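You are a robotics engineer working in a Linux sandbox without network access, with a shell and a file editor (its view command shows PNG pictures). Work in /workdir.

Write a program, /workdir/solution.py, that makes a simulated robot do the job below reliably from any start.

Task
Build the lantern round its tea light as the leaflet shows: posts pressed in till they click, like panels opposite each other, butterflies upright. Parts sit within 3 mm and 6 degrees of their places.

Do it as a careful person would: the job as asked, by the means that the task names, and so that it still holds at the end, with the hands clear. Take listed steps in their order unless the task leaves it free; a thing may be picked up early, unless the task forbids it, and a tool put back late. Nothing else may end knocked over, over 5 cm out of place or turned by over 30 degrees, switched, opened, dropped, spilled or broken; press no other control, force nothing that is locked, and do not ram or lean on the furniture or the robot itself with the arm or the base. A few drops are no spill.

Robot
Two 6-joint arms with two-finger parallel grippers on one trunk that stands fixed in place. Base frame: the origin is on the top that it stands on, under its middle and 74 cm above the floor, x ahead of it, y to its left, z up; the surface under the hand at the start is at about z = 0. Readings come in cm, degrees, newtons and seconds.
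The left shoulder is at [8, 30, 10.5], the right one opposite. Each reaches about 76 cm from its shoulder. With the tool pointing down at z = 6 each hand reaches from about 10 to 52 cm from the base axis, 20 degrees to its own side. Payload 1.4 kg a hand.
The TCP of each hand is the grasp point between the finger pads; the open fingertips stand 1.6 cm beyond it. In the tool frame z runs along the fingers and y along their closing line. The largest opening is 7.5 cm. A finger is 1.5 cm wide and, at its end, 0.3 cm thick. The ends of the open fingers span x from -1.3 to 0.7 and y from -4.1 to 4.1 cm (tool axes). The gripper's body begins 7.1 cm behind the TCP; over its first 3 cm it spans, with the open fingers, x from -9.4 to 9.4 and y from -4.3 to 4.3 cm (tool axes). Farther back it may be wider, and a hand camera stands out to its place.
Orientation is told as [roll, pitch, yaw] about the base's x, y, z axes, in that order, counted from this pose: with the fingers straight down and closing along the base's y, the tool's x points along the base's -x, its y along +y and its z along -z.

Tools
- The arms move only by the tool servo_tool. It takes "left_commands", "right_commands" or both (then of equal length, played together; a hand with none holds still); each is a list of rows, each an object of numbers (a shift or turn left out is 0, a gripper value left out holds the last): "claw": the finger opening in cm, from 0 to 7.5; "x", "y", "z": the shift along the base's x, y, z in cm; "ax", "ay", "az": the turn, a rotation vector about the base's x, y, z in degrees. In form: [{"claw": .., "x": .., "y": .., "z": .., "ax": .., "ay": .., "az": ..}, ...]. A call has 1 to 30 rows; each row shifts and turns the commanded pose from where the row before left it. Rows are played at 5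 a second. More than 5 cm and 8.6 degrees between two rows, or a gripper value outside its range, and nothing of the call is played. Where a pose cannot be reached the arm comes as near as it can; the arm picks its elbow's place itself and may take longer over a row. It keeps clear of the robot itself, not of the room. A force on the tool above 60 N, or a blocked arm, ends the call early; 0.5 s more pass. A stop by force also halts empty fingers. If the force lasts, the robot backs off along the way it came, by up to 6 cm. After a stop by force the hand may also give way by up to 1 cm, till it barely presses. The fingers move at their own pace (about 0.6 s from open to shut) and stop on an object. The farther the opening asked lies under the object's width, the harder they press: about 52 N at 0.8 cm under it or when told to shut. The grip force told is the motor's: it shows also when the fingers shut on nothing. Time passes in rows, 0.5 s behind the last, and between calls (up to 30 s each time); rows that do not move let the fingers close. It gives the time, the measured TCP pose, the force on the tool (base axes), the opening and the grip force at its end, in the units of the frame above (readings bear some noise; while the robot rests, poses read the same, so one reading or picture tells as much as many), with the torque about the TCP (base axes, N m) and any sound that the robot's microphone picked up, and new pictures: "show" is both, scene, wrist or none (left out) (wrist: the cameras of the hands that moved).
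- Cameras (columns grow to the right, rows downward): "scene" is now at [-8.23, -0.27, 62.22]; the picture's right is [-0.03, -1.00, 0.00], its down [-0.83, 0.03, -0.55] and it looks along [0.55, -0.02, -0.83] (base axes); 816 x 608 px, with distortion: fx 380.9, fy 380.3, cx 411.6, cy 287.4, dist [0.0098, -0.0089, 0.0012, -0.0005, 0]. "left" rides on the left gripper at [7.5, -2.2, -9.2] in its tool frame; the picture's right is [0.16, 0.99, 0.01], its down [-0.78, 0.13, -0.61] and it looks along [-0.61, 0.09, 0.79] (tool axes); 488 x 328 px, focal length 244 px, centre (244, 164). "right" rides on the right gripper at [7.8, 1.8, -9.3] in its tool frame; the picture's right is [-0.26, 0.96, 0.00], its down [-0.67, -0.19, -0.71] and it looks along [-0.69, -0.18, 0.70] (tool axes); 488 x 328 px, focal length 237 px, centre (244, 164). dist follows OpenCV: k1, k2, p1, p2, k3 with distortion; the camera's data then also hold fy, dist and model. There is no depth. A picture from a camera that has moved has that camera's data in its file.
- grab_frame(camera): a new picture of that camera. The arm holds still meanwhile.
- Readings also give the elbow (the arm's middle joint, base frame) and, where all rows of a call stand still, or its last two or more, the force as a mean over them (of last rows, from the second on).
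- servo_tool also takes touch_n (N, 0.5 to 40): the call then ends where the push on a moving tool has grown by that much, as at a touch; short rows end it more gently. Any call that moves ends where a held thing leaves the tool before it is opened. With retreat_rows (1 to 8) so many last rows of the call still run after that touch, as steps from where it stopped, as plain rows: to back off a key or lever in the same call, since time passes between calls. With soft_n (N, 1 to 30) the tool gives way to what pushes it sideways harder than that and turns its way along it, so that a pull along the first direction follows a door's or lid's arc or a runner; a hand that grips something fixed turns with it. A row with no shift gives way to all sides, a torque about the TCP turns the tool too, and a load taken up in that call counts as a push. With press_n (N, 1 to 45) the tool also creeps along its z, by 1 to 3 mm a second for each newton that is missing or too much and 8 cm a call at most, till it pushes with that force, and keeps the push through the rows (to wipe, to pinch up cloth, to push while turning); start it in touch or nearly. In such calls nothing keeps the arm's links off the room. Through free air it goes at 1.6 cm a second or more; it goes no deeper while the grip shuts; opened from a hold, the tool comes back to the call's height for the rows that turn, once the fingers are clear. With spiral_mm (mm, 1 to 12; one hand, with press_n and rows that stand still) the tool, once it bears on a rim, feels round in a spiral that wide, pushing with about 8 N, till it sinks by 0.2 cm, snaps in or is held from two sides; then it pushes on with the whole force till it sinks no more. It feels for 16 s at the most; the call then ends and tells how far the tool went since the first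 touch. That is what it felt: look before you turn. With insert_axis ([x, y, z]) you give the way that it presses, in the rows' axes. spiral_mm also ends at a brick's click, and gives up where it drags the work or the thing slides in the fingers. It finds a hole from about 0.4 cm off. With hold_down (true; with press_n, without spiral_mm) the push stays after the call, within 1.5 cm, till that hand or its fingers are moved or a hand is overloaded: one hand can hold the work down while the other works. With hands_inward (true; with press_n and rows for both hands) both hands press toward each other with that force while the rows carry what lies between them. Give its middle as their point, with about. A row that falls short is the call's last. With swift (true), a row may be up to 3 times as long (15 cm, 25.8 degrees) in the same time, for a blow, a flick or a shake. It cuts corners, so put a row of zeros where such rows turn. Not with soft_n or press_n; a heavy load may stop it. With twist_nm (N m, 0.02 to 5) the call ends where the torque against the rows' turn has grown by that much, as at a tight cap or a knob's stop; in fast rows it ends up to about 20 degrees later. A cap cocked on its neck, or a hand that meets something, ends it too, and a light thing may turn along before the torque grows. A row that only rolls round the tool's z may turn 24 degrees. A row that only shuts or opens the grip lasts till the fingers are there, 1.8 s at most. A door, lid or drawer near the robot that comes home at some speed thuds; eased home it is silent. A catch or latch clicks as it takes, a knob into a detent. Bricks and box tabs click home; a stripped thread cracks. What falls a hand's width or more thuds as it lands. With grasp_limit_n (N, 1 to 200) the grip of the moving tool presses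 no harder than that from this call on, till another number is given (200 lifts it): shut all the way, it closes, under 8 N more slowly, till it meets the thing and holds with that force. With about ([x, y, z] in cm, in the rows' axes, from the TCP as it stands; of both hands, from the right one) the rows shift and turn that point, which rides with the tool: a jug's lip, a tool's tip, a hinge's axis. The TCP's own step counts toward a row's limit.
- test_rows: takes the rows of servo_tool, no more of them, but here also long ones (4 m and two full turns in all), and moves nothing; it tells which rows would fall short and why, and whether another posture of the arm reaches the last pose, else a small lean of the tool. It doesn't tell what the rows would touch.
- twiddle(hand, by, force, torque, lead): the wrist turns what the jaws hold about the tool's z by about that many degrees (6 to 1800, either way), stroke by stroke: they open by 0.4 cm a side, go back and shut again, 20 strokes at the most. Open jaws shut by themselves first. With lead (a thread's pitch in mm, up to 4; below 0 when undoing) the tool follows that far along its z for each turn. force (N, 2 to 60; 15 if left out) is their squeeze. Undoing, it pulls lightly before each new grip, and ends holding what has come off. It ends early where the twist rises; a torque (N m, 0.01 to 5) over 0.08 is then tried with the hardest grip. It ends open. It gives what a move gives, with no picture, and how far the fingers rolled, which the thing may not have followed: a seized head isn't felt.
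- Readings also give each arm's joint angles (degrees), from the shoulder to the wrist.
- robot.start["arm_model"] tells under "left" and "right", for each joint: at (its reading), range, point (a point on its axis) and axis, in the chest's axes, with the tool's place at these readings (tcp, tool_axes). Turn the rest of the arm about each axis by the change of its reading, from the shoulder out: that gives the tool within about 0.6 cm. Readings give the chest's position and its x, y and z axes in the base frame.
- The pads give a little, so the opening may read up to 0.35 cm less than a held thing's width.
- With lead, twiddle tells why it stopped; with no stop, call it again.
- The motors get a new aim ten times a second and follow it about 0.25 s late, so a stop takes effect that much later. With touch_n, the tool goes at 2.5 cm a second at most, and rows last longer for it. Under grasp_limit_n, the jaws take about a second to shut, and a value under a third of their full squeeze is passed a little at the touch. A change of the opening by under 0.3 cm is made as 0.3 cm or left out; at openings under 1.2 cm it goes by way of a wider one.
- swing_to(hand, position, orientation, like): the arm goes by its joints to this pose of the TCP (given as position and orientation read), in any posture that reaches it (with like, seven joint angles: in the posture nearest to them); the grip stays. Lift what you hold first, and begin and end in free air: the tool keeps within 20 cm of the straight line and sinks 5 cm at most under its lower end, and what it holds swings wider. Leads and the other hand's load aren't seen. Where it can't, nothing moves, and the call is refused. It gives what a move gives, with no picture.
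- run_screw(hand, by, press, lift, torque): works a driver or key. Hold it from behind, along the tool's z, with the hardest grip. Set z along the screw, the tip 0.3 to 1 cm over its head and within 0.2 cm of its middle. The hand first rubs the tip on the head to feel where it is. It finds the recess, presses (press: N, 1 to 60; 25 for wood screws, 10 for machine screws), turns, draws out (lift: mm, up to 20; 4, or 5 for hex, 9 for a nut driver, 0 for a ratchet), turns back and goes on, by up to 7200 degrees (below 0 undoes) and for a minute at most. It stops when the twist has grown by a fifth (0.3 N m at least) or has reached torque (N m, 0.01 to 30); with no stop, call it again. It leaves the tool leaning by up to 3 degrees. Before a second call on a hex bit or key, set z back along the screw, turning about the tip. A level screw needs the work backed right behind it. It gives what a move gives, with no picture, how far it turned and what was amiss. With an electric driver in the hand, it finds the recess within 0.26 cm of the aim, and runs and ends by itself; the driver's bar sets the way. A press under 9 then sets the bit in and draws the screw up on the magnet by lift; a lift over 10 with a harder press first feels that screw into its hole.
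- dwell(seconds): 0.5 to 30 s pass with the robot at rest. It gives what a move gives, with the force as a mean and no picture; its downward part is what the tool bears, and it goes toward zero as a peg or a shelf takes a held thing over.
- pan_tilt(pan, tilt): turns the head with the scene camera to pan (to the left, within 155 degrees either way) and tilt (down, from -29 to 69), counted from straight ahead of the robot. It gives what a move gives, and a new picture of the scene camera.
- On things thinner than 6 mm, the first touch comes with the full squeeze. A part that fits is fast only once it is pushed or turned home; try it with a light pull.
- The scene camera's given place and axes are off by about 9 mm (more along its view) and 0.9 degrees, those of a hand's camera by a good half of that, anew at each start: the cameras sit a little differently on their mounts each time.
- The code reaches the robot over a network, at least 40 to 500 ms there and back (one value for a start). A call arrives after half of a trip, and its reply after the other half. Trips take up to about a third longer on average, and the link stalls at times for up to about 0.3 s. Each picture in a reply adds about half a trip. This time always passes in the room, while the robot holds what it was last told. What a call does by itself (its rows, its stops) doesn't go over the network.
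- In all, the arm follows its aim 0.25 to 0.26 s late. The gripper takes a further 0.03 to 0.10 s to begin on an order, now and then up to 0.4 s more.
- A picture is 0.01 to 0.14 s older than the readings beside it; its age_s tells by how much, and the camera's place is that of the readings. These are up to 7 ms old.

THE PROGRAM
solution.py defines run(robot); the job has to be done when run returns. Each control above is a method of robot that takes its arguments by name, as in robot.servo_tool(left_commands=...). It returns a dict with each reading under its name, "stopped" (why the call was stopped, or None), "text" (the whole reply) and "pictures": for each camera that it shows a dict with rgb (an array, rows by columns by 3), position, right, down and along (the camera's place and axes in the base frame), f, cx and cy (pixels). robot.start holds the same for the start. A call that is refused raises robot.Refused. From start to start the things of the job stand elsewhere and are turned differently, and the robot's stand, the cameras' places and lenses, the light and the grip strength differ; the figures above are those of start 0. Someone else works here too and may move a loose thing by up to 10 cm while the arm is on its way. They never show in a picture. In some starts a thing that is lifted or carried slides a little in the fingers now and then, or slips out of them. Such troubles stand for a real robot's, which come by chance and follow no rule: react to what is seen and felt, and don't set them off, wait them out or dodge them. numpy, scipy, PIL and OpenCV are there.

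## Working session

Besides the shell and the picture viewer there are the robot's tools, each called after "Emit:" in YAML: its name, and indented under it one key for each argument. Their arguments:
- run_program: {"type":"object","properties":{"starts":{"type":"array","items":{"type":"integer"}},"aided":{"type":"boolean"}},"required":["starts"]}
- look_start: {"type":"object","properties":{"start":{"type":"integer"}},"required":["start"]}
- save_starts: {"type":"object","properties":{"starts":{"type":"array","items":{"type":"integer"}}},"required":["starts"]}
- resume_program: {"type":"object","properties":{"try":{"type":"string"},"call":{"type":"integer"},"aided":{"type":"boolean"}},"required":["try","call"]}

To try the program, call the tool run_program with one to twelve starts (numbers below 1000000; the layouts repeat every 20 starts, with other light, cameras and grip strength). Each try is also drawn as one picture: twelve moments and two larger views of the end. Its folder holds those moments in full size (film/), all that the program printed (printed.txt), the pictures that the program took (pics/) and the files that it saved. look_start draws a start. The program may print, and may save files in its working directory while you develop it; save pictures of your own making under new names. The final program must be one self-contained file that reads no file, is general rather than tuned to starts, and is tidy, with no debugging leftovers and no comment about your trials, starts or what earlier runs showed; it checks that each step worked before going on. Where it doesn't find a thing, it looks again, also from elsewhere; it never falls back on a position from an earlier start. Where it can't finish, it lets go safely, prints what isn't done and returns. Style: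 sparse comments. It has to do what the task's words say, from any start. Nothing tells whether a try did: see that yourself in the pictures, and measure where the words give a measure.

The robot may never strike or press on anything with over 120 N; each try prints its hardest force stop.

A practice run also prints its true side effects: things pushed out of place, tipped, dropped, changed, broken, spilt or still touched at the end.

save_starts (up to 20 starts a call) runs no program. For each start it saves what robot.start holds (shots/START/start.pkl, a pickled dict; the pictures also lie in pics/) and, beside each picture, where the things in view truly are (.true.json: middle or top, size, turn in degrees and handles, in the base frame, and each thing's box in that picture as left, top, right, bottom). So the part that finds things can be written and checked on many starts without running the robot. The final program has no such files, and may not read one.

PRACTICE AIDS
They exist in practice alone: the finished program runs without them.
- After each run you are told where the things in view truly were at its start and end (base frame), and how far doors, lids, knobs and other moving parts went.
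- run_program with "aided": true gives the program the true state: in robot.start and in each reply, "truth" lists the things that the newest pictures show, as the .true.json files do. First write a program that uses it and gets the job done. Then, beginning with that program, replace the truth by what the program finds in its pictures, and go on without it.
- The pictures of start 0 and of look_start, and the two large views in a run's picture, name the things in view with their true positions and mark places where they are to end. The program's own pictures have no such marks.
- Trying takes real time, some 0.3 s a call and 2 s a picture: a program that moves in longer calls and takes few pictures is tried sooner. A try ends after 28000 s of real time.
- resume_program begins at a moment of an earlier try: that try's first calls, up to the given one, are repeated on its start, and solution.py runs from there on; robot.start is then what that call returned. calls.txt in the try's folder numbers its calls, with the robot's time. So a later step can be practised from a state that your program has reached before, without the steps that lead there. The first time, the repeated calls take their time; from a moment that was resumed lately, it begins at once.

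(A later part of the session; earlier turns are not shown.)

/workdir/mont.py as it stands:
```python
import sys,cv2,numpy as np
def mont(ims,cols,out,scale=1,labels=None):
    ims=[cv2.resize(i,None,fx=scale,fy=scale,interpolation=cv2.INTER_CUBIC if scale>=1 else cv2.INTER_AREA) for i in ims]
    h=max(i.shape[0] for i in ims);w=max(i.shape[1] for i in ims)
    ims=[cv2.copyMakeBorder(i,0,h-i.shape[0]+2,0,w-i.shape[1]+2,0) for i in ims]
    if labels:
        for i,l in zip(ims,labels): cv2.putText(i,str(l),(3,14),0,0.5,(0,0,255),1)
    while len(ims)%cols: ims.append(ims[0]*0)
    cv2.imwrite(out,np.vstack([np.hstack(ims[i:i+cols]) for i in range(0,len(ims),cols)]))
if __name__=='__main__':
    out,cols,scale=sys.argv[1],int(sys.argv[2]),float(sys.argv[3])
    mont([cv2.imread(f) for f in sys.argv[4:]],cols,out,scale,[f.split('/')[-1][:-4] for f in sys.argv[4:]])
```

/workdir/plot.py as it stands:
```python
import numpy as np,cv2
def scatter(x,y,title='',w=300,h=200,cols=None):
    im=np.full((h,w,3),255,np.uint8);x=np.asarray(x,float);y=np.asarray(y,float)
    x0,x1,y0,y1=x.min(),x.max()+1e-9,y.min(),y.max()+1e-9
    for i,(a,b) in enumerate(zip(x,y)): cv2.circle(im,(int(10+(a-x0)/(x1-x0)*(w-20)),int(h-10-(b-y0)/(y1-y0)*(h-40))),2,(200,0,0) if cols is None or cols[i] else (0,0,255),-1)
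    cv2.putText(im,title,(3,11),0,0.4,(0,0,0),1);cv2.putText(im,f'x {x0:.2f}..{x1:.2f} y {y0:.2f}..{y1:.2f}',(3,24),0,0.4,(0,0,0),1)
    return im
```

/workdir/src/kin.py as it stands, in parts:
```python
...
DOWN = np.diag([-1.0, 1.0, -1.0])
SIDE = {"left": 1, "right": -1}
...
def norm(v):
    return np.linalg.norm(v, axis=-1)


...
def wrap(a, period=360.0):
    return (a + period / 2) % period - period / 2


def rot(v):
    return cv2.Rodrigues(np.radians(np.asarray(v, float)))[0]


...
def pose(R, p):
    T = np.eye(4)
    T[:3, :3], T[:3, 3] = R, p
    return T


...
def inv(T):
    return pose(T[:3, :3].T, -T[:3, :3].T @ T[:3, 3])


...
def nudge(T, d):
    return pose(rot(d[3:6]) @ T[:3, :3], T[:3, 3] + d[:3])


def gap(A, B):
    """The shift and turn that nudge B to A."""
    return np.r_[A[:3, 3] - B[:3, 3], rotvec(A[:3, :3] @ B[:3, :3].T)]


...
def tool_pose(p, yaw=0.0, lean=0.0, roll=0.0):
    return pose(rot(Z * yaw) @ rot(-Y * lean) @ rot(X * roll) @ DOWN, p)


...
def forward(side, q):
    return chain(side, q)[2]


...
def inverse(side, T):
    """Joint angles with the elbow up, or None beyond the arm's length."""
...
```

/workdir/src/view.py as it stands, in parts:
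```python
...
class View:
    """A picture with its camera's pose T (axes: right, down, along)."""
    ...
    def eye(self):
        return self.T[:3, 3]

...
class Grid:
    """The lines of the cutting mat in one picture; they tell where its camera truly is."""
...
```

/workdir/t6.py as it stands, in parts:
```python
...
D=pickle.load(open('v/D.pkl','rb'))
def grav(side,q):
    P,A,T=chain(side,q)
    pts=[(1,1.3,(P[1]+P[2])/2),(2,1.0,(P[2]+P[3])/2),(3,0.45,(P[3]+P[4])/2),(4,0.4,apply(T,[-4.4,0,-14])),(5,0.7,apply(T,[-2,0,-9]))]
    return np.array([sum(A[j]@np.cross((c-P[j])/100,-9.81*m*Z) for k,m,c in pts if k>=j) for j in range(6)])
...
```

View /workdir/v/a.png

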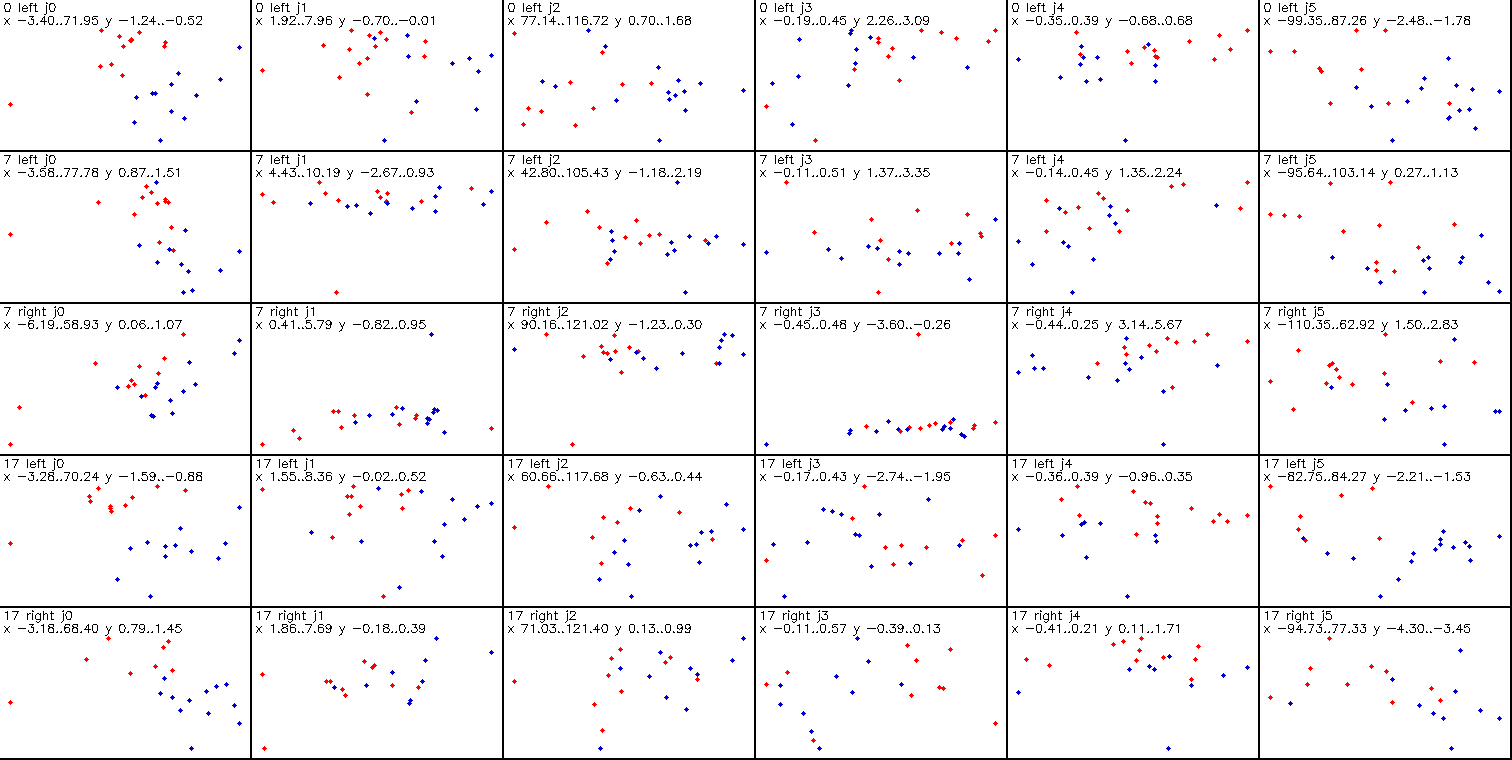

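```bash
cd /workdir; cat > t8.py <<'E'
exec(open('t6.py').read().split('for (s,h),obs in')[0])
for (s,h),obs in D.items():
    A=np.zeros((5,5));b=np.zeros(5);rms=[]
    for o in obs[1:16]:
        v=View(o['pic']);g=Grid(v);T=inv(o['M'])@o['T']
        rays0=g.rays.copy()
        d=rays0@T[:3,:3].T;n=g.normals@T[:3,:3].T
        keep=(d[:,2]<-0.35)&(np.abs(n[:,:2]).min(1)<0.25*np.abs(n[:,:2]).max(1))
        axis=np.argmax(np.abs(n[:,:2]),1)[keep];xy0=(rays0[:,:2]/rays0[:,2:])[keep];i=np.arange(len(axis))
        def U(x):
            r2=(xy0**2).sum(1,keepdims=True)
            xy=xy0*(1+x[6]/100+x[9]/100*r2)*[1,1+x[10]/100]+x[7:9]/v.f
            TT=nudge(T,x[:6]);d=np.c_[xy,np.ones(len(xy))]@TT[:3,:3].T
            return (TT[:3,3]-d*TT[2,3]/d[:,2:])[i,axis]
        u=U(np.zeros(11));J=np.array([(U(e)-u)/1e-3 for e in np.eye(11)*1e-3]).T
        sc=1/np.hypot(J[:,7],J[:,8]);r=wrap(u,2.0)*sc;J*=sc[:,None];w=np.exp(-0.5*(r/0.6)**2)*(sc>2.5)
        H=(J.T*w)@J;gr=(J.T*w)@r
        K=H[6:,:6]@np.linalg.inv(H[:6,:6]);A+=H[6:,6:]-K@H[:6,6:];b+=gr[6:]-K@gr[:6];rms.append(np.sqrt((w*r*r).sum()/w.sum()))
    print(s,h,'f% cx cy k1% aspect%',-np.linalg.solve(A,b),np.sqrt(np.diag(np.linalg.inv(A)))*0.3,np.mean(rms).round(2))
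E
time python3 t8.py
```

```text
0 left f% cx cy k1% aspect% [ 0.24 -0.21  0.95  0.07 -0.05] [0.04 0.02 0.15 0.01 0.02] 0.29
0 right f% cx cy k1% aspect% [ 0.18  0.01  0.28 -0.04 -0.05] [0.03 0.02 0.12 0.01 0.02] 0.24
3 left f% cx cy k1% aspect% [ 0.02 -0.15  0.    0.03 -0.  ] [0.06 0.02 0.19 0.01 0.03] 0.3
3 right f% cx cy k1% aspect% [ 0.05 -0.06 -0.11 -0.03  0.03] [0.03 0.02 0.12 0.01 0.02] 0.28
7 left f% cx cy k1% aspect% [-0.09  0.17 -0.33  0.03  0.1 ] [0.03 0.02 0.12 0.   0.02] 0.26
7 right f% cx cy k1% aspect% [-0.12  0.01 -0.1  -0.03  0.01] [0.02 0.02 0.06 0.01 0.01] 0.28
17 left f% cx cy k1% aspect% [ 0.06 -0.17  0.09  0.09  0.  ] [0.04 0.02 0.12 0.01 0.02] 0.28
17 right f% cx cy k1% aspect% [-0.07 -0.02 -0.48 -0.05  0.1 ] [0.03 0.02 0.11 0.01 0.01] 0.26
real	0m3.345s
user	0m3.139s
sys	0m0.387s
```

```bash
cd /workdir; cat > t9.py <<'E'
exec(open('t6.py').read().split('for (s,h),obs in')[0])
for (s,h),obs in D.items():
  side=SIDE[h];R=obs[0]['M'][:3,:3]
  obs=[o for o in obs if o['share']>0.55]
  for o in obs: o['g']=grav(side,o['q']); o['s']=np.tanh((o['qc']-o['q'])/0.2)
  qm=np.mean([o['q'] for o in obs],0)
  for name,tilt,sc in (('plain',1e-4,1e-4),('tilt',1,1e-4),('tilt+scale',1,1)):
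    def pred(x,o,d): return pose(rot([x[33],x[34],0]),x[12:15])@forward(side,o['q']+x[:6]+d+x[35:41]*(o['q']-qm)/57)@nudge(o['mount'],x[6:12])
    def feat(o): return np.hstack([np.diag(o['g']),np.diag(o['s']),np.diag(np.tanh(o['g']/0.05))])
    def err(y):
        e=np.array([gap(o['T'],pred(y,o,feat(o)@y[15:33])) for o in obs])
        m=e[:,:3]@R;m[:,:2]=wrap(m[:,:2],2.0);e[:,:3]=m@R.T
        return e
    sig=np.r_[[3]*6,[0.4]*3,[0.5]*3,1,1,0.5,[.5]*18,tilt,tilt,[sc]*6]
    y=np.zeros(41)
    for it in range(8):
        e=err(y)
        if it in(0,2): J=np.array([np.array([gap(pred(y+d,o,feat(o)@(y+d)[15:33]),pred(y,o,feat(o)@y[15:33])) for o in obs]).ravel()/1e-3 for d in np.eye(41)*1e-3]).T
        if it==2:
            m=np.angle(np.exp(1j*np.pi*(e[:,:3]@R)[:,:2]).mean(0))/np.pi; y[12:14]+=R[:2,:2]@m;e=err(y)
        w=(np.ones_like(e)*([0,0,1,1,1,1] if it<2 else 1)/(0.005+(e**2 if it>2 else 0))).ravel()
        y+=np.linalg.solve((J.T*w)@J+np.diag(sig**-2),(J.T*w)@e.ravel()-y/sig**2)
    e=err(y);print(s,h,name,e.std(0),y[33:] if sc>.1 else '')
  print('      off',y[:6],'mount',y[6:12],'comp',y[16:20],'fr',y[21:27],'bl',y[30:33])
E
time python3 t9.py
```

```text
0 left plain [0.05 0.04 0.05 0.28 0.12 0.07] 
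0 left tilt [0.06 0.03 0.06 0.06 0.1  0.05] 
0 left tilt+scale [0.06 0.03 0.06 0.06 0.11 0.03] [-0.   -1.15  0.13  0.13 -0.3  -0.36 -0.2  -0.03]
      off [-0.67  0.35  0.42  3.63 -0.41 -1.95] mount [-0.01 -0.07  0.17 -0.02 -0.02  0.08] comp [-0.01  0.04  0.06  0.34] fr [-0.17 -0.03  0.03 -0.03 -0.07 -0.08] bl [0.13 0.03 0.07]
0 right plain [0.04 0.03 0.02 0.05 0.08 0.07] 
0 right tilt [0.05 0.03 0.03 0.06 0.05 0.07] 
0 right tilt+scale [0.05 0.03 0.03 0.04 0.06 0.08] [-0.09 -0.21  0.01 -0.11 -0.07 -0.19 -0.6   0.  ]
      off [ 0.35 -0.49 -0.32 -0.3   0.2   3.8 ] mount [-1.09 -0.35  0.42  0.39  0.03  0.18] comp [0.05 0.04 0.16 0.11] fr [-0.2  -0.03 -0.02 -0.   -0.1  -0.08] bl [ 0.06 -0.    0.05]
3 left plain [0.05 0.05 0.03 0.19 0.1  0.08] 
3 left tilt [0.06 0.05 0.04 0.1  0.07 0.08] 
3 left tilt+scale [0.06 0.05 0.05 0.1  0.07 0.07] [-0.1  -0.69  0.09  0.15 -0.1  -0.15 -0.11 -0.05]
      off [ 1.68 -0.03  0.13  2.01  2.14  0.73] mount [ 0.12  0.08 -0.64 -0.05  0.09 -0.05] comp [ 0.02 -0.03  0.28  0.03] fr [-0.21 -0.07  0.01 -0.02 -0.07 -0.04] bl [0.07 0.1  0.01]
3 right plain [0.05 0.04 0.08 0.17 0.13 0.11] 
3 right tilt [0.04 0.03 0.04 0.05 0.08 0.04] 
3 right tilt+scale [0.04 0.03 0.04 0.06 0.08 0.04] [-0.24 -1.14  0.06  0.18 -0.02 -0.35 -0.4  -0.02]
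      off [-1.58  0.45 -0.54  0.26 -1.46 -1.37] mount [-0.3   0.46 -0.64  0.29  0.73 -0.2 ] comp [ 0.01  0.11 -0.03  0.14] fr [-0.19 -0.05 -0.03 -0.03 -0.09 -0.1 ] bl [0.08 0.03 0.03]
7 left plain [0.08 0.05 0.11 0.17 0.13 0.11] 
7 left tilt [0.07 0.04 0.09 0.08 0.17 0.09] 
7 left tilt+scale [0.07 0.04 0.09 0.08 0.17 0.09] [ 0.12 -0.66  0.04 -0.18 -0.06 -0.17 -0.37 -0.  ]
      off [1.31 0.04 0.09 2.49 1.29 0.84] mount [-0.27 -0.21  0.06  0.27  0.32  0.05] comp [0.05 0.03 0.2  0.06] fr [-0.19 -0.12 -0.09 -0.1  -0.09 -0.18] bl [0.04 0.08 0.07]
7 right plain [0.04 0.05 0.06 0.29 0.13 0.12] 
7 right tilt [0.06 0.04 0.04 0.12 0.08 0.12] 
7 right tilt+scale [0.05 0.04 0.04 0.11 0.08 0.1 ] [ 0.23 -1.07  0.02  0.06 -0.14 -0.3  -0.36 -0.11]
      off [ 0.59  0.34 -0.94 -2.31  4.7   2.29] mount [-0.32  0.22  0.72 -0.04 -0.45 -0.03] comp [ 0.03  0.07  0.05 -0.06] fr [-0.11 -0.01  0.01 -0.02 -0.15 -0.17] bl [ 0.06  0.01 -0.17]
17 left plain [0.06 0.03 0.09 0.18 0.13 0.09] 
17 left tilt [0.04 0.02 0.03 0.05 0.09 0.04] 
17 left tilt+scale [0.04 0.02 0.03 0.05 0.09 0.03] [ 0.27 -1.06  0.04 -0.32 -0.12 -0.14 -0.25 -0.  ]
      off [-1.21  0.35 -0.08 -2.44 -1.04 -1.75] mount [ 0.32 -0.35  0.13 -0.34  0.04  0.16] comp [0.05 0.09 0.04 0.03] fr [-0.19 -0.02 -0.02 -0.02 -0.11 -0.12] bl [ 0.08  0.01 -0.02]
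17 right plain [0.05 0.04 0.08 0.32 0.12 0.15] 
17 right tilt [0.03 0.03 0.03 0.04 0.05 0.04] 
17 right tilt+scale [0.03 0.03 0.02 0.04 0.05 0.04] [ 0.   -1.5  -0.01  0.08  0.04 -0.35 -0.39 -0.01]
      off [ 1.15  0.36  0.43  0.31  0.14 -3.73] mount [ 0.14  0.65 -0.25  0.41 -0.06 -0.32] comp [ 0.05  0.07 -0.1   0.39] fr [-0.18 -0.07 -0.05 -0.04 -0.09 -0.1 ] bl [ 0.04 -0.02  0.04]
real	0m12.370s
user	0m12.422s
sys	0m0.110s
```

```bash
cd /workdir; cat > src/ex3.py <<'E'
import pickle,time
def read_pose(r,h):
    return pose(Rotation.from_euler('xyz',r[h+'_orientation'],degrees=True).as_matrix()@DOWN,r[h+'_position'])
def run(robot):
    np.set_printoptions(linewidth=200,suppress=True,precision=2)
    out=open('out.txt','w');log=[]
    def P(*a): print(*a,file=out,flush=True)
    rng=np.random.default_rng(1);h='left'
    S=dict(cmd=read_pose(robot.start,h),q=inverse(1,read_pose(robot.start,h)))
    def play(Ts,**kw):
        rows=[dict(zip(('x','y','z','ax','ay','az'),map(float,gap(b,a)))) for a,b in zip([S['cmd']]+Ts,Ts)]
        rows[0]['claw']=0
        r=robot.servo_tool(left_commands=rows,**kw);S['cmd']=Ts[-1];S['T']=read_pose(r,h);S['q']=inverse(1,S['T']);S['r']=r
        return r
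    def joints(qs): return play([forward(1,q) for q in qs])
    def go(T,n=14,**kw):
        g=gap(T,S['cmd']);return play([nudge(S['cmd'],g*k/n) for k in range(1,n+1)],**kw)
    def extra(r): return [l for l in r['text'].split('\n') if not l.startswith(('right_','left_','chest','head','left joints'))],r['left_force'],r['stopped']
    def centre():
        q=inverse(1,S['cmd']);o=[]
        for s in (1,-1):
            joints([q+s*np.array([1,-1,1,-1,1,1])*a for a in (1.5,3,3,2,1,0,0)]);o.append(S['q'])
        return forward(1,np.mean(o,0))
    try:
        go(tool_pose([33,36,14],0,10))
        q0=inverse(1,S['cmd'])
        for mode in ('pulse','hold','dither','ramp'):
            for k in range(36):
                q=S['q'].copy();sg=np.where(np.abs(q-q0)>1.5,np.sign(q0-q),rng.choice([-1,1],6))
                if mode=='pulse':
                    A=sg*rng.uniform(0.6,3.0,6)*(rng.random(6)<0.7);joints([q,q+A,q,q])
                elif mode=='hold':
                    A=sg*rng.uniform(0.4,2.0,6)*(rng.random(6)<0.7);joints([q,q+A,q+A,q+A,q,q])
                elif mode=='dither':
                    A=sg*rng.uniform(0,0.6,6)
                    joints([q+A+np.array([0.6,-1,1,-1,1,1])*a*(-1)**i for i,a in enumerate(np.linspace(2.6,0.6,16))]+[q+A]*2)
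                else:
                    A=sg*rng.uniform(0,0.6,6)
                    joints([q+A+np.array([1,-1,1,-1,1,1])*a for a in (1.5,3,3,2,1,0,-0.8,-0.8,-0.8,0)])
                log.append((mode,A,S['q']-q))
        T0=tool_pose([33,36,5],0,0);go(T0)
        P('free',gap(centre(),S['cmd']))
        for name,kw in (('touch6',dict(touch_n=6)),('touch15',dict(touch_n=15)),('retreat',dict(touch_n=10,retreat_rows=1)),('press',dict(press_n=20)),('spiral',dict(press_n=20,spiral_mm=3)),('soft',dict(soft_n=2)),('plain',{})):
            go(T0,4)
            if name in('press','spiral'):
                go(nudge(T0,np.r_[0,0,-2.5,0,0,0]),4);r=play([S['cmd']]*10,**kw)
            elif name in('soft','plain'): r=go(nudge(T0,np.r_[0,0,-5.5,0,0,0]),14,**kw)
            else: r=go(nudge(T0,np.r_[0,0,-7,0,0,0]),20,**kw)
            P(name,'read',S['T'][:3,3],'sum',S['cmd'][:3,3],extra(r));Ts=S['T']
            r=play([S['cmd']]*3);P('   after',S['T'][:3,3],r['left_mean force'])
            S['cmd']=Ts
            go(nudge(Ts,np.r_[0,0,6,0,0,0]),4);C=centre()
            P('   cmd-read at stop',gap(C,S['cmd']));S['cmd']=C
        r=robot.swing_to(hand='left',position=[33,36,12],orientation=[0,0,0]);P(extra(r),r['left_position'])
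        S['cmd']=tool_pose([33,36,12]);P('swing',gap(centre(),S['cmd']))
    finally:
        pickle.dump(log,open('log.pkl','wb'))
E
cat src/kin.py src/ex3.py > solution.py
```

```text
(no output)
```

Emit:
run_program:
  starts: [0,7]
  aided: true

```text
start 0: the program crashed; ended at 37 s after 27 calls; force stops 0; side effects: none; picture: runs/005_start0/film.png
truly, at the start (base frame, cm): square lantern base middle [24.5, -2.5, 0.9], turned -96.0 degrees; teal butterfly panel middle [23.9, 19.4, 5.1], turned -92.0 degrees; purple flower panel middle [27.9, 19.3, 5.1], turned -92.0 degrees; teal butterfly panel middle [32.1, 19.2, 5.1], turned -92.0 degrees; purple flower panel middle [36.1, 19.0, 5.1], turned -92.0 degrees; white wax tea light middle [24.7, -16.5, 1.8], turned 24.0 degrees; lantern roof middle [31.1, -28.0, 3.7], turned -120.0 degrees; grooved post middle [23.6, 12.6, 5.1], turned 153.0 degrees; grooved post middle [27.6, 12.4, 5.1], turned 121.0 degrees; grooved post middle [31.6, 12.3, 5.1], turned -52.0 degrees; grooved post middle [35.7, 12.2, 5.1], turned -61.0 degrees; roof board middle [28.1, -21.5, 0.5], turned -102.0 degrees; panel rack middle [29.8, 16.9, 1.1], turned -92.0 degrees; lantern leaflet middle [57.0, -8.5, 13.1], turned -94.0 degrees; pink napkin middle [27.9, -54.4, 1.5], its own corners [[23.9, -57.2, 0.0], [19.1, -50.8, 0.0], [25.0, -43.2, 0.0], [38.3, -63.8, 0.0]], 32% lying open
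truly, at the end (base frame, cm): square lantern base middle [24.5, -2.5, 0.9], turned -96.0 degrees; teal butterfly panel middle [23.9, 19.4, 5.1], turned -92.0 degrees; purple flower panel middle [27.9, 19.3, 5.1], turned -92.0 degrees; teal butterfly panel middle [32.1, 19.2, 5.1], turned -92.0 degrees; purple flower panel middle [36.1, 19.0, 5.1], turned -92.0 degrees; white wax tea light middle [24.7, -16.5, 1.8], turned 24.0 degrees; lantern roof middle [31.1, -28.0, 3.7], turned -120.0 degrees; grooved post middle [23.6, 12.6, 5.1], turned 153.0 degrees; grooved post middle [27.6, 12.4, 5.1], turned 121.0 degrees; grooved post middle [31.6, 12.3, 5.1], turned -52.0 degrees; grooved post middle [35.7, 12.2, 5.1], turned -61.0 degrees; roof board middle [28.1, -21.5, 0.5], turned -102.0 degrees; panel rack middle [29.8, 16.9, 1.1], turned -92.0 degrees; lantern leaflet middle [57.0, -8.5, 13.1], turned -94.0 degrees; pink napkin middle [27.9, -54.4, 1.5], its own corners [[23.9, -57.2, 0.0], [19.1, -50.8, 0.0], [25.0, -43.2, 0.0], [38.3, -63.8, 0.0]], 32% lying open
Traceback (most recent call last):
  File "solution.py", line 154, in run
    A=sg*rng.uniform(0.6,3.0,6)*(rng.random(6)<0.7);joints([q,q+A,q,q])
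                                                    ~~~~~~^^^^^^^^^^^^^
  File "solution.py", line 138, in joints
    def joints(qs): return play([forward(1,q) for q in qs])
                           ~~~~^^^^^^^^^^^^^^^^^^^^^^^^^^^^
  File "solution.py", line 136, in play
    r=robot.servo_tool(left_commands=rows,**kw);S['cmd']=Ts[-1];S['T']=read_pose(r,h);S['q']=inverse(1,S['T']);S['r']=r
Refused: row 2 steps farther than a row can; nothing moved

start 7: the program crashed; ended at 40 s after 27 calls; force stops 0; side effects: none; picture: runs/005_start7/film.png
truly, at the start (base frame, cm): square lantern base middle [30.5, -13.5, 0.6], turned 11.0 degrees; teal butterfly panel middle [29.1, 10.3, 4.7], turned -114.0 degrees; purple flower panel middle [32.7, 8.7, 4.7], turned -114.0 degrees; teal butterfly panel middle [36.2, 7.1, 4.7], turned -114.0 degrees; purple flower panel middle [39.8, 5.5, 4.7], turned -114.0 degrees; white wax tea light middle [23.4, -27.6, 1.4], turned -126.0 degrees; lantern roof middle [34.0, -30.5, 3.3], turned -141.0 degrees; grooved post middle [26.2, 4.2, 4.7], turned 130.0 degrees; grooved post middle [29.8, 2.6, 4.7], turned -154.0 degrees; grooved post middle [33.3, 1.1, 4.7], turned -83.0 degrees; grooved post middle [36.9, -0.5, 4.7], turned 36.0 degrees; roof board middle [29.0, -29.6, 0.2], turned -99.0 degrees; lantern leaflet middle [58.2, -15.1, 12.1], turned -92.0 degrees; panel rack middle [33.4, 6.0, 0.8], turned -114.0 degrees; pink napkin middle [26.6, -64.2, 1.2], its own corners [[22.4, -66.7, -0.3], [18.0, -60.0, -0.3], [24.4, -52.8, -0.3], [36.3, -74.3, -0.3]], 32% lying open
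truly, at the end (base frame, cm): square lantern base middle [30.5, -13.5, 0.6], turned 11.0 degrees; teal butterfly panel middle [29.1, 10.3, 4.7], turned -114.0 degrees; purple flower panel middle [32.7, 8.7, 4.7], turned -114.0 degrees; teal butterfly panel middle [36.2, 7.1, 4.7], turned -114.0 degrees; purple flower panel middle [39.8, 5.5, 4.7], turned -114.0 degrees; white wax tea light middle [23.4, -27.6, 1.4], turned -126.0 degrees; lantern roof middle [34.0, -30.5, 3.3], turned -141.0 degrees; grooved post middle [26.2, 4.2, 4.7], turned 130.0 degrees; grooved post middle [29.8, 2.6, 4.7], turned -154.0 degrees; grooved post middle [33.3, 1.1, 4.7], turned -83.0 degrees; grooved post middle [36.9, -0.5, 4.7], turned 36.0 degrees; roof board middle [29.0, -29.6, 0.2], turned -99.0 degrees; lantern leaflet middle [58.2, -15.1, 12.1], turned -92.0 degrees; panel rack middle [33.4, 6.0, 0.8], turned -114.0 degrees; pink napkin middle [26.6, -64.2, 1.2], its own corners [[22.4, -66.7, -0.3], [18.0, -60.0, -0.3], [24.4, -52.8, -0.3], [36.3, -74.3, -0.3]], 32% lying open
Traceback (most recent call last):
  File "solution.py", line 154, in run
    A=sg*rng.uniform(0.6,3.0,6)*(rng.random(6)<0.7);joints([q,q+A,q,q])
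                                                    ~~~~~~^^^^^^^^^^^^^
  File "solution.py", line 138, in joints
    def joints(qs): return play([forward(1,q) for q in qs])
                           ~~~~^^^^^^^^^^^^^^^^^^^^^^^^^^^^
  File "solution.py", line 136, in play
    r=robot.servo_tool(left_commands=rows,**kw);S['cmd']=Ts[-1];S['T']=read_pose(r,h);S['q']=inverse(1,S['T']);S['r']=r
Refused: row 2 steps farther than a row can; nothing moved
```

```bash
cd /workdir; python3 - <<'E'
s=open('src/ex3.py').read()
s=s.replace("A=sg*rng.uniform(0.6,3.0,6)*(rng.random(6)<0.7);joints","A=sg*rng.uniform(0.6,2.6,6)*(rng.random(6)<0.7);g=gap(forward(1,q+A),forward(1,q));A/=max(1,norm(g[:3])/4.8,norm(g[3:])/8.3);joints")
s=s.replace("np.linspace(2.6,0.6,16)","np.linspace(2.2,0.6,16)")
open('src/ex3.py','w').write(s)
E
cat src/kin.py src/ex3.py > solution.py
```

```text
(no output)
```

Emit:
run_program:
  starts: [0,7]
  aided: true

```text
start 0: the program ran to its end; ended at 468 s after 195 calls; force stops 0; side effects: none; picture: runs/006_start0/film.png
truly, at the start (base frame, cm): square lantern base middle [24.5, -2.5, 0.9], turned -96.0 degrees; teal butterfly panel middle [23.9, 19.4, 5.1], turned -92.0 degrees; purple flower panel middle [27.9, 19.3, 5.1], turned -92.0 degrees; teal butterfly panel middle [32.1, 19.2, 5.1], turned -92.0 degrees; purple flower panel middle [36.1, 19.0, 5.1], turned -92.0 degrees; white wax tea light middle [24.7, -16.5, 1.8], turned 24.0 degrees; lantern roof middle [31.1, -28.0, 3.7], turned -120.0 degrees; grooved post middle [23.6, 12.6, 5.1], turned 153.0 degrees; grooved post middle [27.6, 12.4, 5.1], turned 121.0 degrees; grooved post middle [31.6, 12.3, 5.1], turned -52.0 degrees; grooved post middle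 [35.7, 12.2, 5.1], turned -61.0 degrees; roof board middle [28.1, -21.5, 0.5], turned -102.0 degrees; panel rack middle [29.8, 16.9, 1.1], turned -92.0 degrees; lantern leaflet middle [57.0, -8.5, 13.1], turned -94.0 degrees; pink napkin middle [27.9, -54.4, 1.5], its own corners [[23.9, -57.2, 0.0], [19.1, -50.8, 0.0], [25.0, -43.2, 0.0], [38.3, -63.8, 0.0]], 32% lying open
truly, at the end (base frame, cm): square lantern base middle [24.5, -2.5, 0.9], turned -96.0 degrees; teal butterfly panel middle [23.9, 19.4, 5.1], turned -92.0 degrees; purple flower panel middle [27.9, 19.3, 5.1], turned -92.0 degrees; teal butterfly panel middle [32.1, 19.2, 5.1], turned -92.0 degrees; purple flower panel middle [36.1, 19.0, 5.1], turned -92.0 degrees; white wax tea light middle [24.7, -16.5, 1.8], turned 24.0 degrees; lantern roof middle [31.1, -28.0, 3.7], turned -120.0 degrees; grooved post middle [23.6, 12.6, 5.1], turned 153.0 degrees; grooved post middle [27.6, 12.4, 5.1], turned 121.0 degrees; grooved post middle [31.6, 12.3, 5.1], turned -52.0 degrees; grooved post middle [35.7, 12.2, 5.1], turned -61.0 degrees; roof board middle [28.1, -21.5, 0.5], turned -102.0 degrees; panel rack middle [29.8, 16.9, 1.1], turned -92.0 degrees; lantern leaflet middle [57.0, -8.5, 13.1], turned -94.0 degrees; pink napkin middle [27.9, -54.4, 1.5], its own corners [[23.9, -57.2, 0.0], [19.1, -50.8, 0.0], [25.0, -43.2, 0.0], [38.3, -63.8, 0.0]], 32% lying open

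start 7: the program ran to its end; ended at 487 s after 195 calls; force stops 0; side effects: none; picture: runs/006_start7/film.png
truly, at the start (base frame, cm): square lantern base middle [30.5, -13.5, 0.6], turned 11.0 degrees; teal butterfly panel middle [29.1, 10.3, 4.7], turned -114.0 degrees; purple flower panel middle [32.7, 8.7, 4.7], turned -114.0 degrees; teal butterfly panel middle [36.2, 7.1, 4.7], turned -114.0 degrees; purple flower panel middle [39.8, 5.5, 4.7], turned -114.0 degrees; white wax tea light middle [23.4, -27.6, 1.4], turned -126.0 degrees; lantern roof middle [34.0, -30.5, 3.3], turned -141.0 degrees; grooved post middle [26.2, 4.2, 4.7], turned 130.0 degrees; grooved post middle [29.8, 2.6, 4.7], turned -154.0 degrees; grooved post middle [33.3, 1.1, 4.7], turned -83.0 degrees; grooved post middle [36.9, -0.5, 4.7], turned 36.0 degrees; roof board middle [29.0, -29.6, 0.2], turned -99.0 degrees; lantern leaflet middle [58.2, -15.1, 12.1], turned -92.0 degrees; panel rack middle [33.4, 6.0, 0.8], turned -114.0 degrees; pink napkin middle [26.6, -64.2, 1.2], its own corners [[22.4, -66.7, -0.3], [18.0, -60.0, -0.3], [24.4, -52.8, -0.3], [36.3, -74.3, -0.3]], 32% lying open
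truly, at the end (base frame, cm): square lantern base middle [30.5, -13.5, 0.6], turned 11.0 degrees; teal butterfly panel middle [29.1, 10.3, 4.7], turned -114.0 degrees; purple flower panel middle [32.7, 8.7, 4.7], turned -114.0 degrees; teal butterfly panel middle [36.2, 7.1, 4.7], turned -114.0 degrees; purple flower panel middle [39.8, 5.5, 4.7], turned -114.0 degrees; white wax tea light middle [23.4, -27.6, 1.4], turned -126.0 degrees; lantern roof middle [34.0, -30.5, 3.3], turned -141.0 degrees; grooved post middle [26.2, 4.2, 4.7], turned 130.0 degrees; grooved post middle [29.8, 2.6, 4.7], turned -154.0 degrees; grooved post middle [33.3, 1.1, 4.7], turned -83.0 degrees; grooved post middle [36.9, -0.5, 4.7], turned 36.0 degrees; roof board middle [29.0, -29.6, 0.2], turned -99.0 degrees; lantern leaflet middle [58.2, -15.1, 12.1], turned -92.0 degrees; panel rack middle [33.4, 6.0, 0.8], turned -114.0 degrees; pink napkin middle [26.6, -64.2, 1.2], its own corners [[22.4, -66.7, -0.3], [18.0, -60.0, -0.3], [24.4, -52.8, -0.3], [36.3, -74.3, -0.3]], 32% lying open
```

```bash
cd /workdir; cat runs/006_start0/out.txt; cat > t10.py <<'E'
import pickle,numpy as np
from plot import scatter
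from mont import mont
L=[(s,)+l for s in (0,7) for l in pickle.load(open(f'runs/006_start{s}/log.pkl','rb'))]
ims=[]
for m in ('pulse','hold','dither','ramp'):
    A=np.array([l[2] for l in L if l[1]==m]);D=np.array([l[3] for l in L if l[1]==m]);c=[l[0]==0 for l in L if l[1]==m]
    ims+=[scatter(A[:,j],D[:,j],f'{m} {j}',250,180,c) for j in range(6)]
    if m in('dither','ramp'): print(m,(D-A).mean(0).round(2),(D-A).std(0).round(2))
mont(ims,6,'v/a.png')
E
python3 t10.py
```

```text
free [-0.   -0.02 -0.22 -0.24  0.36 -0.2 ]
touch6 read [33.18 36.17  1.59] sum [33. 36. -2.] (['t: 370.4', "stopped in row 15 (left hand): the force on the tool changed by as much as was asked; the commanded pose now lies on the row's line, as far along as the tool got"], [1.0, -0.4, 4.0], "stopped in row 15 (left hand): the force on the tool changed by as much as was asked; the commanded pose now lies on the row's line, as far along as the tool got")
   after [33.18 36.17  1.59] [0.76, 0.02, 3.96]
   cmd-read at stop [-0.08 -0.14 -0.19  0.11  0.11  0.  ]
touch15 read [33.31 36.21  1.56] sum [33. 36. -2.] (['t: 382.6', "stopped in row 19 (left hand): the force on the tool changed by as much as was asked; the commanded pose now lies on the row's line, as far along as the tool got"], [1.1, 0.1, 4.7], "stopped in row 19 (left hand): the force on the tool changed by as much as was asked; the commanded pose now lies on the row's line, as far along as the tool got")
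   after [33.24 36.19  1.56] [-0.1, 0.43, 3.45]
   cmd-read at stop [-0.29 -0.19 -0.3   0.46  1.01  0.05]
retreat read [33.23 36.08  1.55] sum [33. 36. -2.] (['t: 395.2', 'a touch in row 18; it went on from row 20'], [-1.1, 0.2, 3.5], None)
   after [33.23 36.08  1.55] [-0.62, 0.41, 3.95]
   cmd-read at stop [-0.24 -0.14 -0.48  0.26  0.86  0.05]
press read [33.18 36.19  1.34] sum [33.  36.   2.5] (['t: 406.9'], [2.7, 0.4, 20.4], None)
   after [33.18 36.19  1.34] [2.02, 0.76, 20.99]
   cmd-read at stop [-0.27 -0.14 -3.13  0.46  0.86  0.05]
spiral read [33.27 36.27  1.45] sum [33.  36.   2.5] (['t: 434.4', 'the left tool went since the first touch: [-0.01, 0.0, -0.01]'], [-2.0, -0.6, 7.9], None)
   after [33.27 36.26  1.45] [-2.45, -0.42, 7.29]
   cmd-read at stop [-0.    0.02 -1.46  0.11  1.56  0.25]
soft read [33.22 36.25  1.42] sum [33.  36.  -0.5] (['t: 445.6'], [0.6, 0.9, 11.2], None)
   after [33.22 36.25  1.42] [1.36, 1.0, 10.64]
   cmd-read at stop [-0.27 -0.2  -1.83  0.06  0.96  0.15]
plain read [33.22 36.09  1.43] sum [33.  36.  -0.5] (['t: 456.7'], [-0.3, -0.7, 10.3], None)
   after [33.22 36.09  1.43] [-0.13, 0.3, 10.28]
   cmd-read at stop [-0.24 -0.14 -1.99  0.56  0.86  0.51]
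(['t: 464.0'], [-0.1, 0.6, -1.0], None) [33.93, 36.17, 11.17]
swing [-0.13  0.   -0.1   0.01  0.21  0.1 ]
dither [-0.05 -0.24  0.45 -0.12 -0.05  0.04] [0.13 0.2  0.14 0.12 0.07 0.13]
ramp [-0.15 -0.13  0.5  -0.07 -0.15 -0.08] [0.12 0.14 0.16 0.12 0.09 0.15]
```

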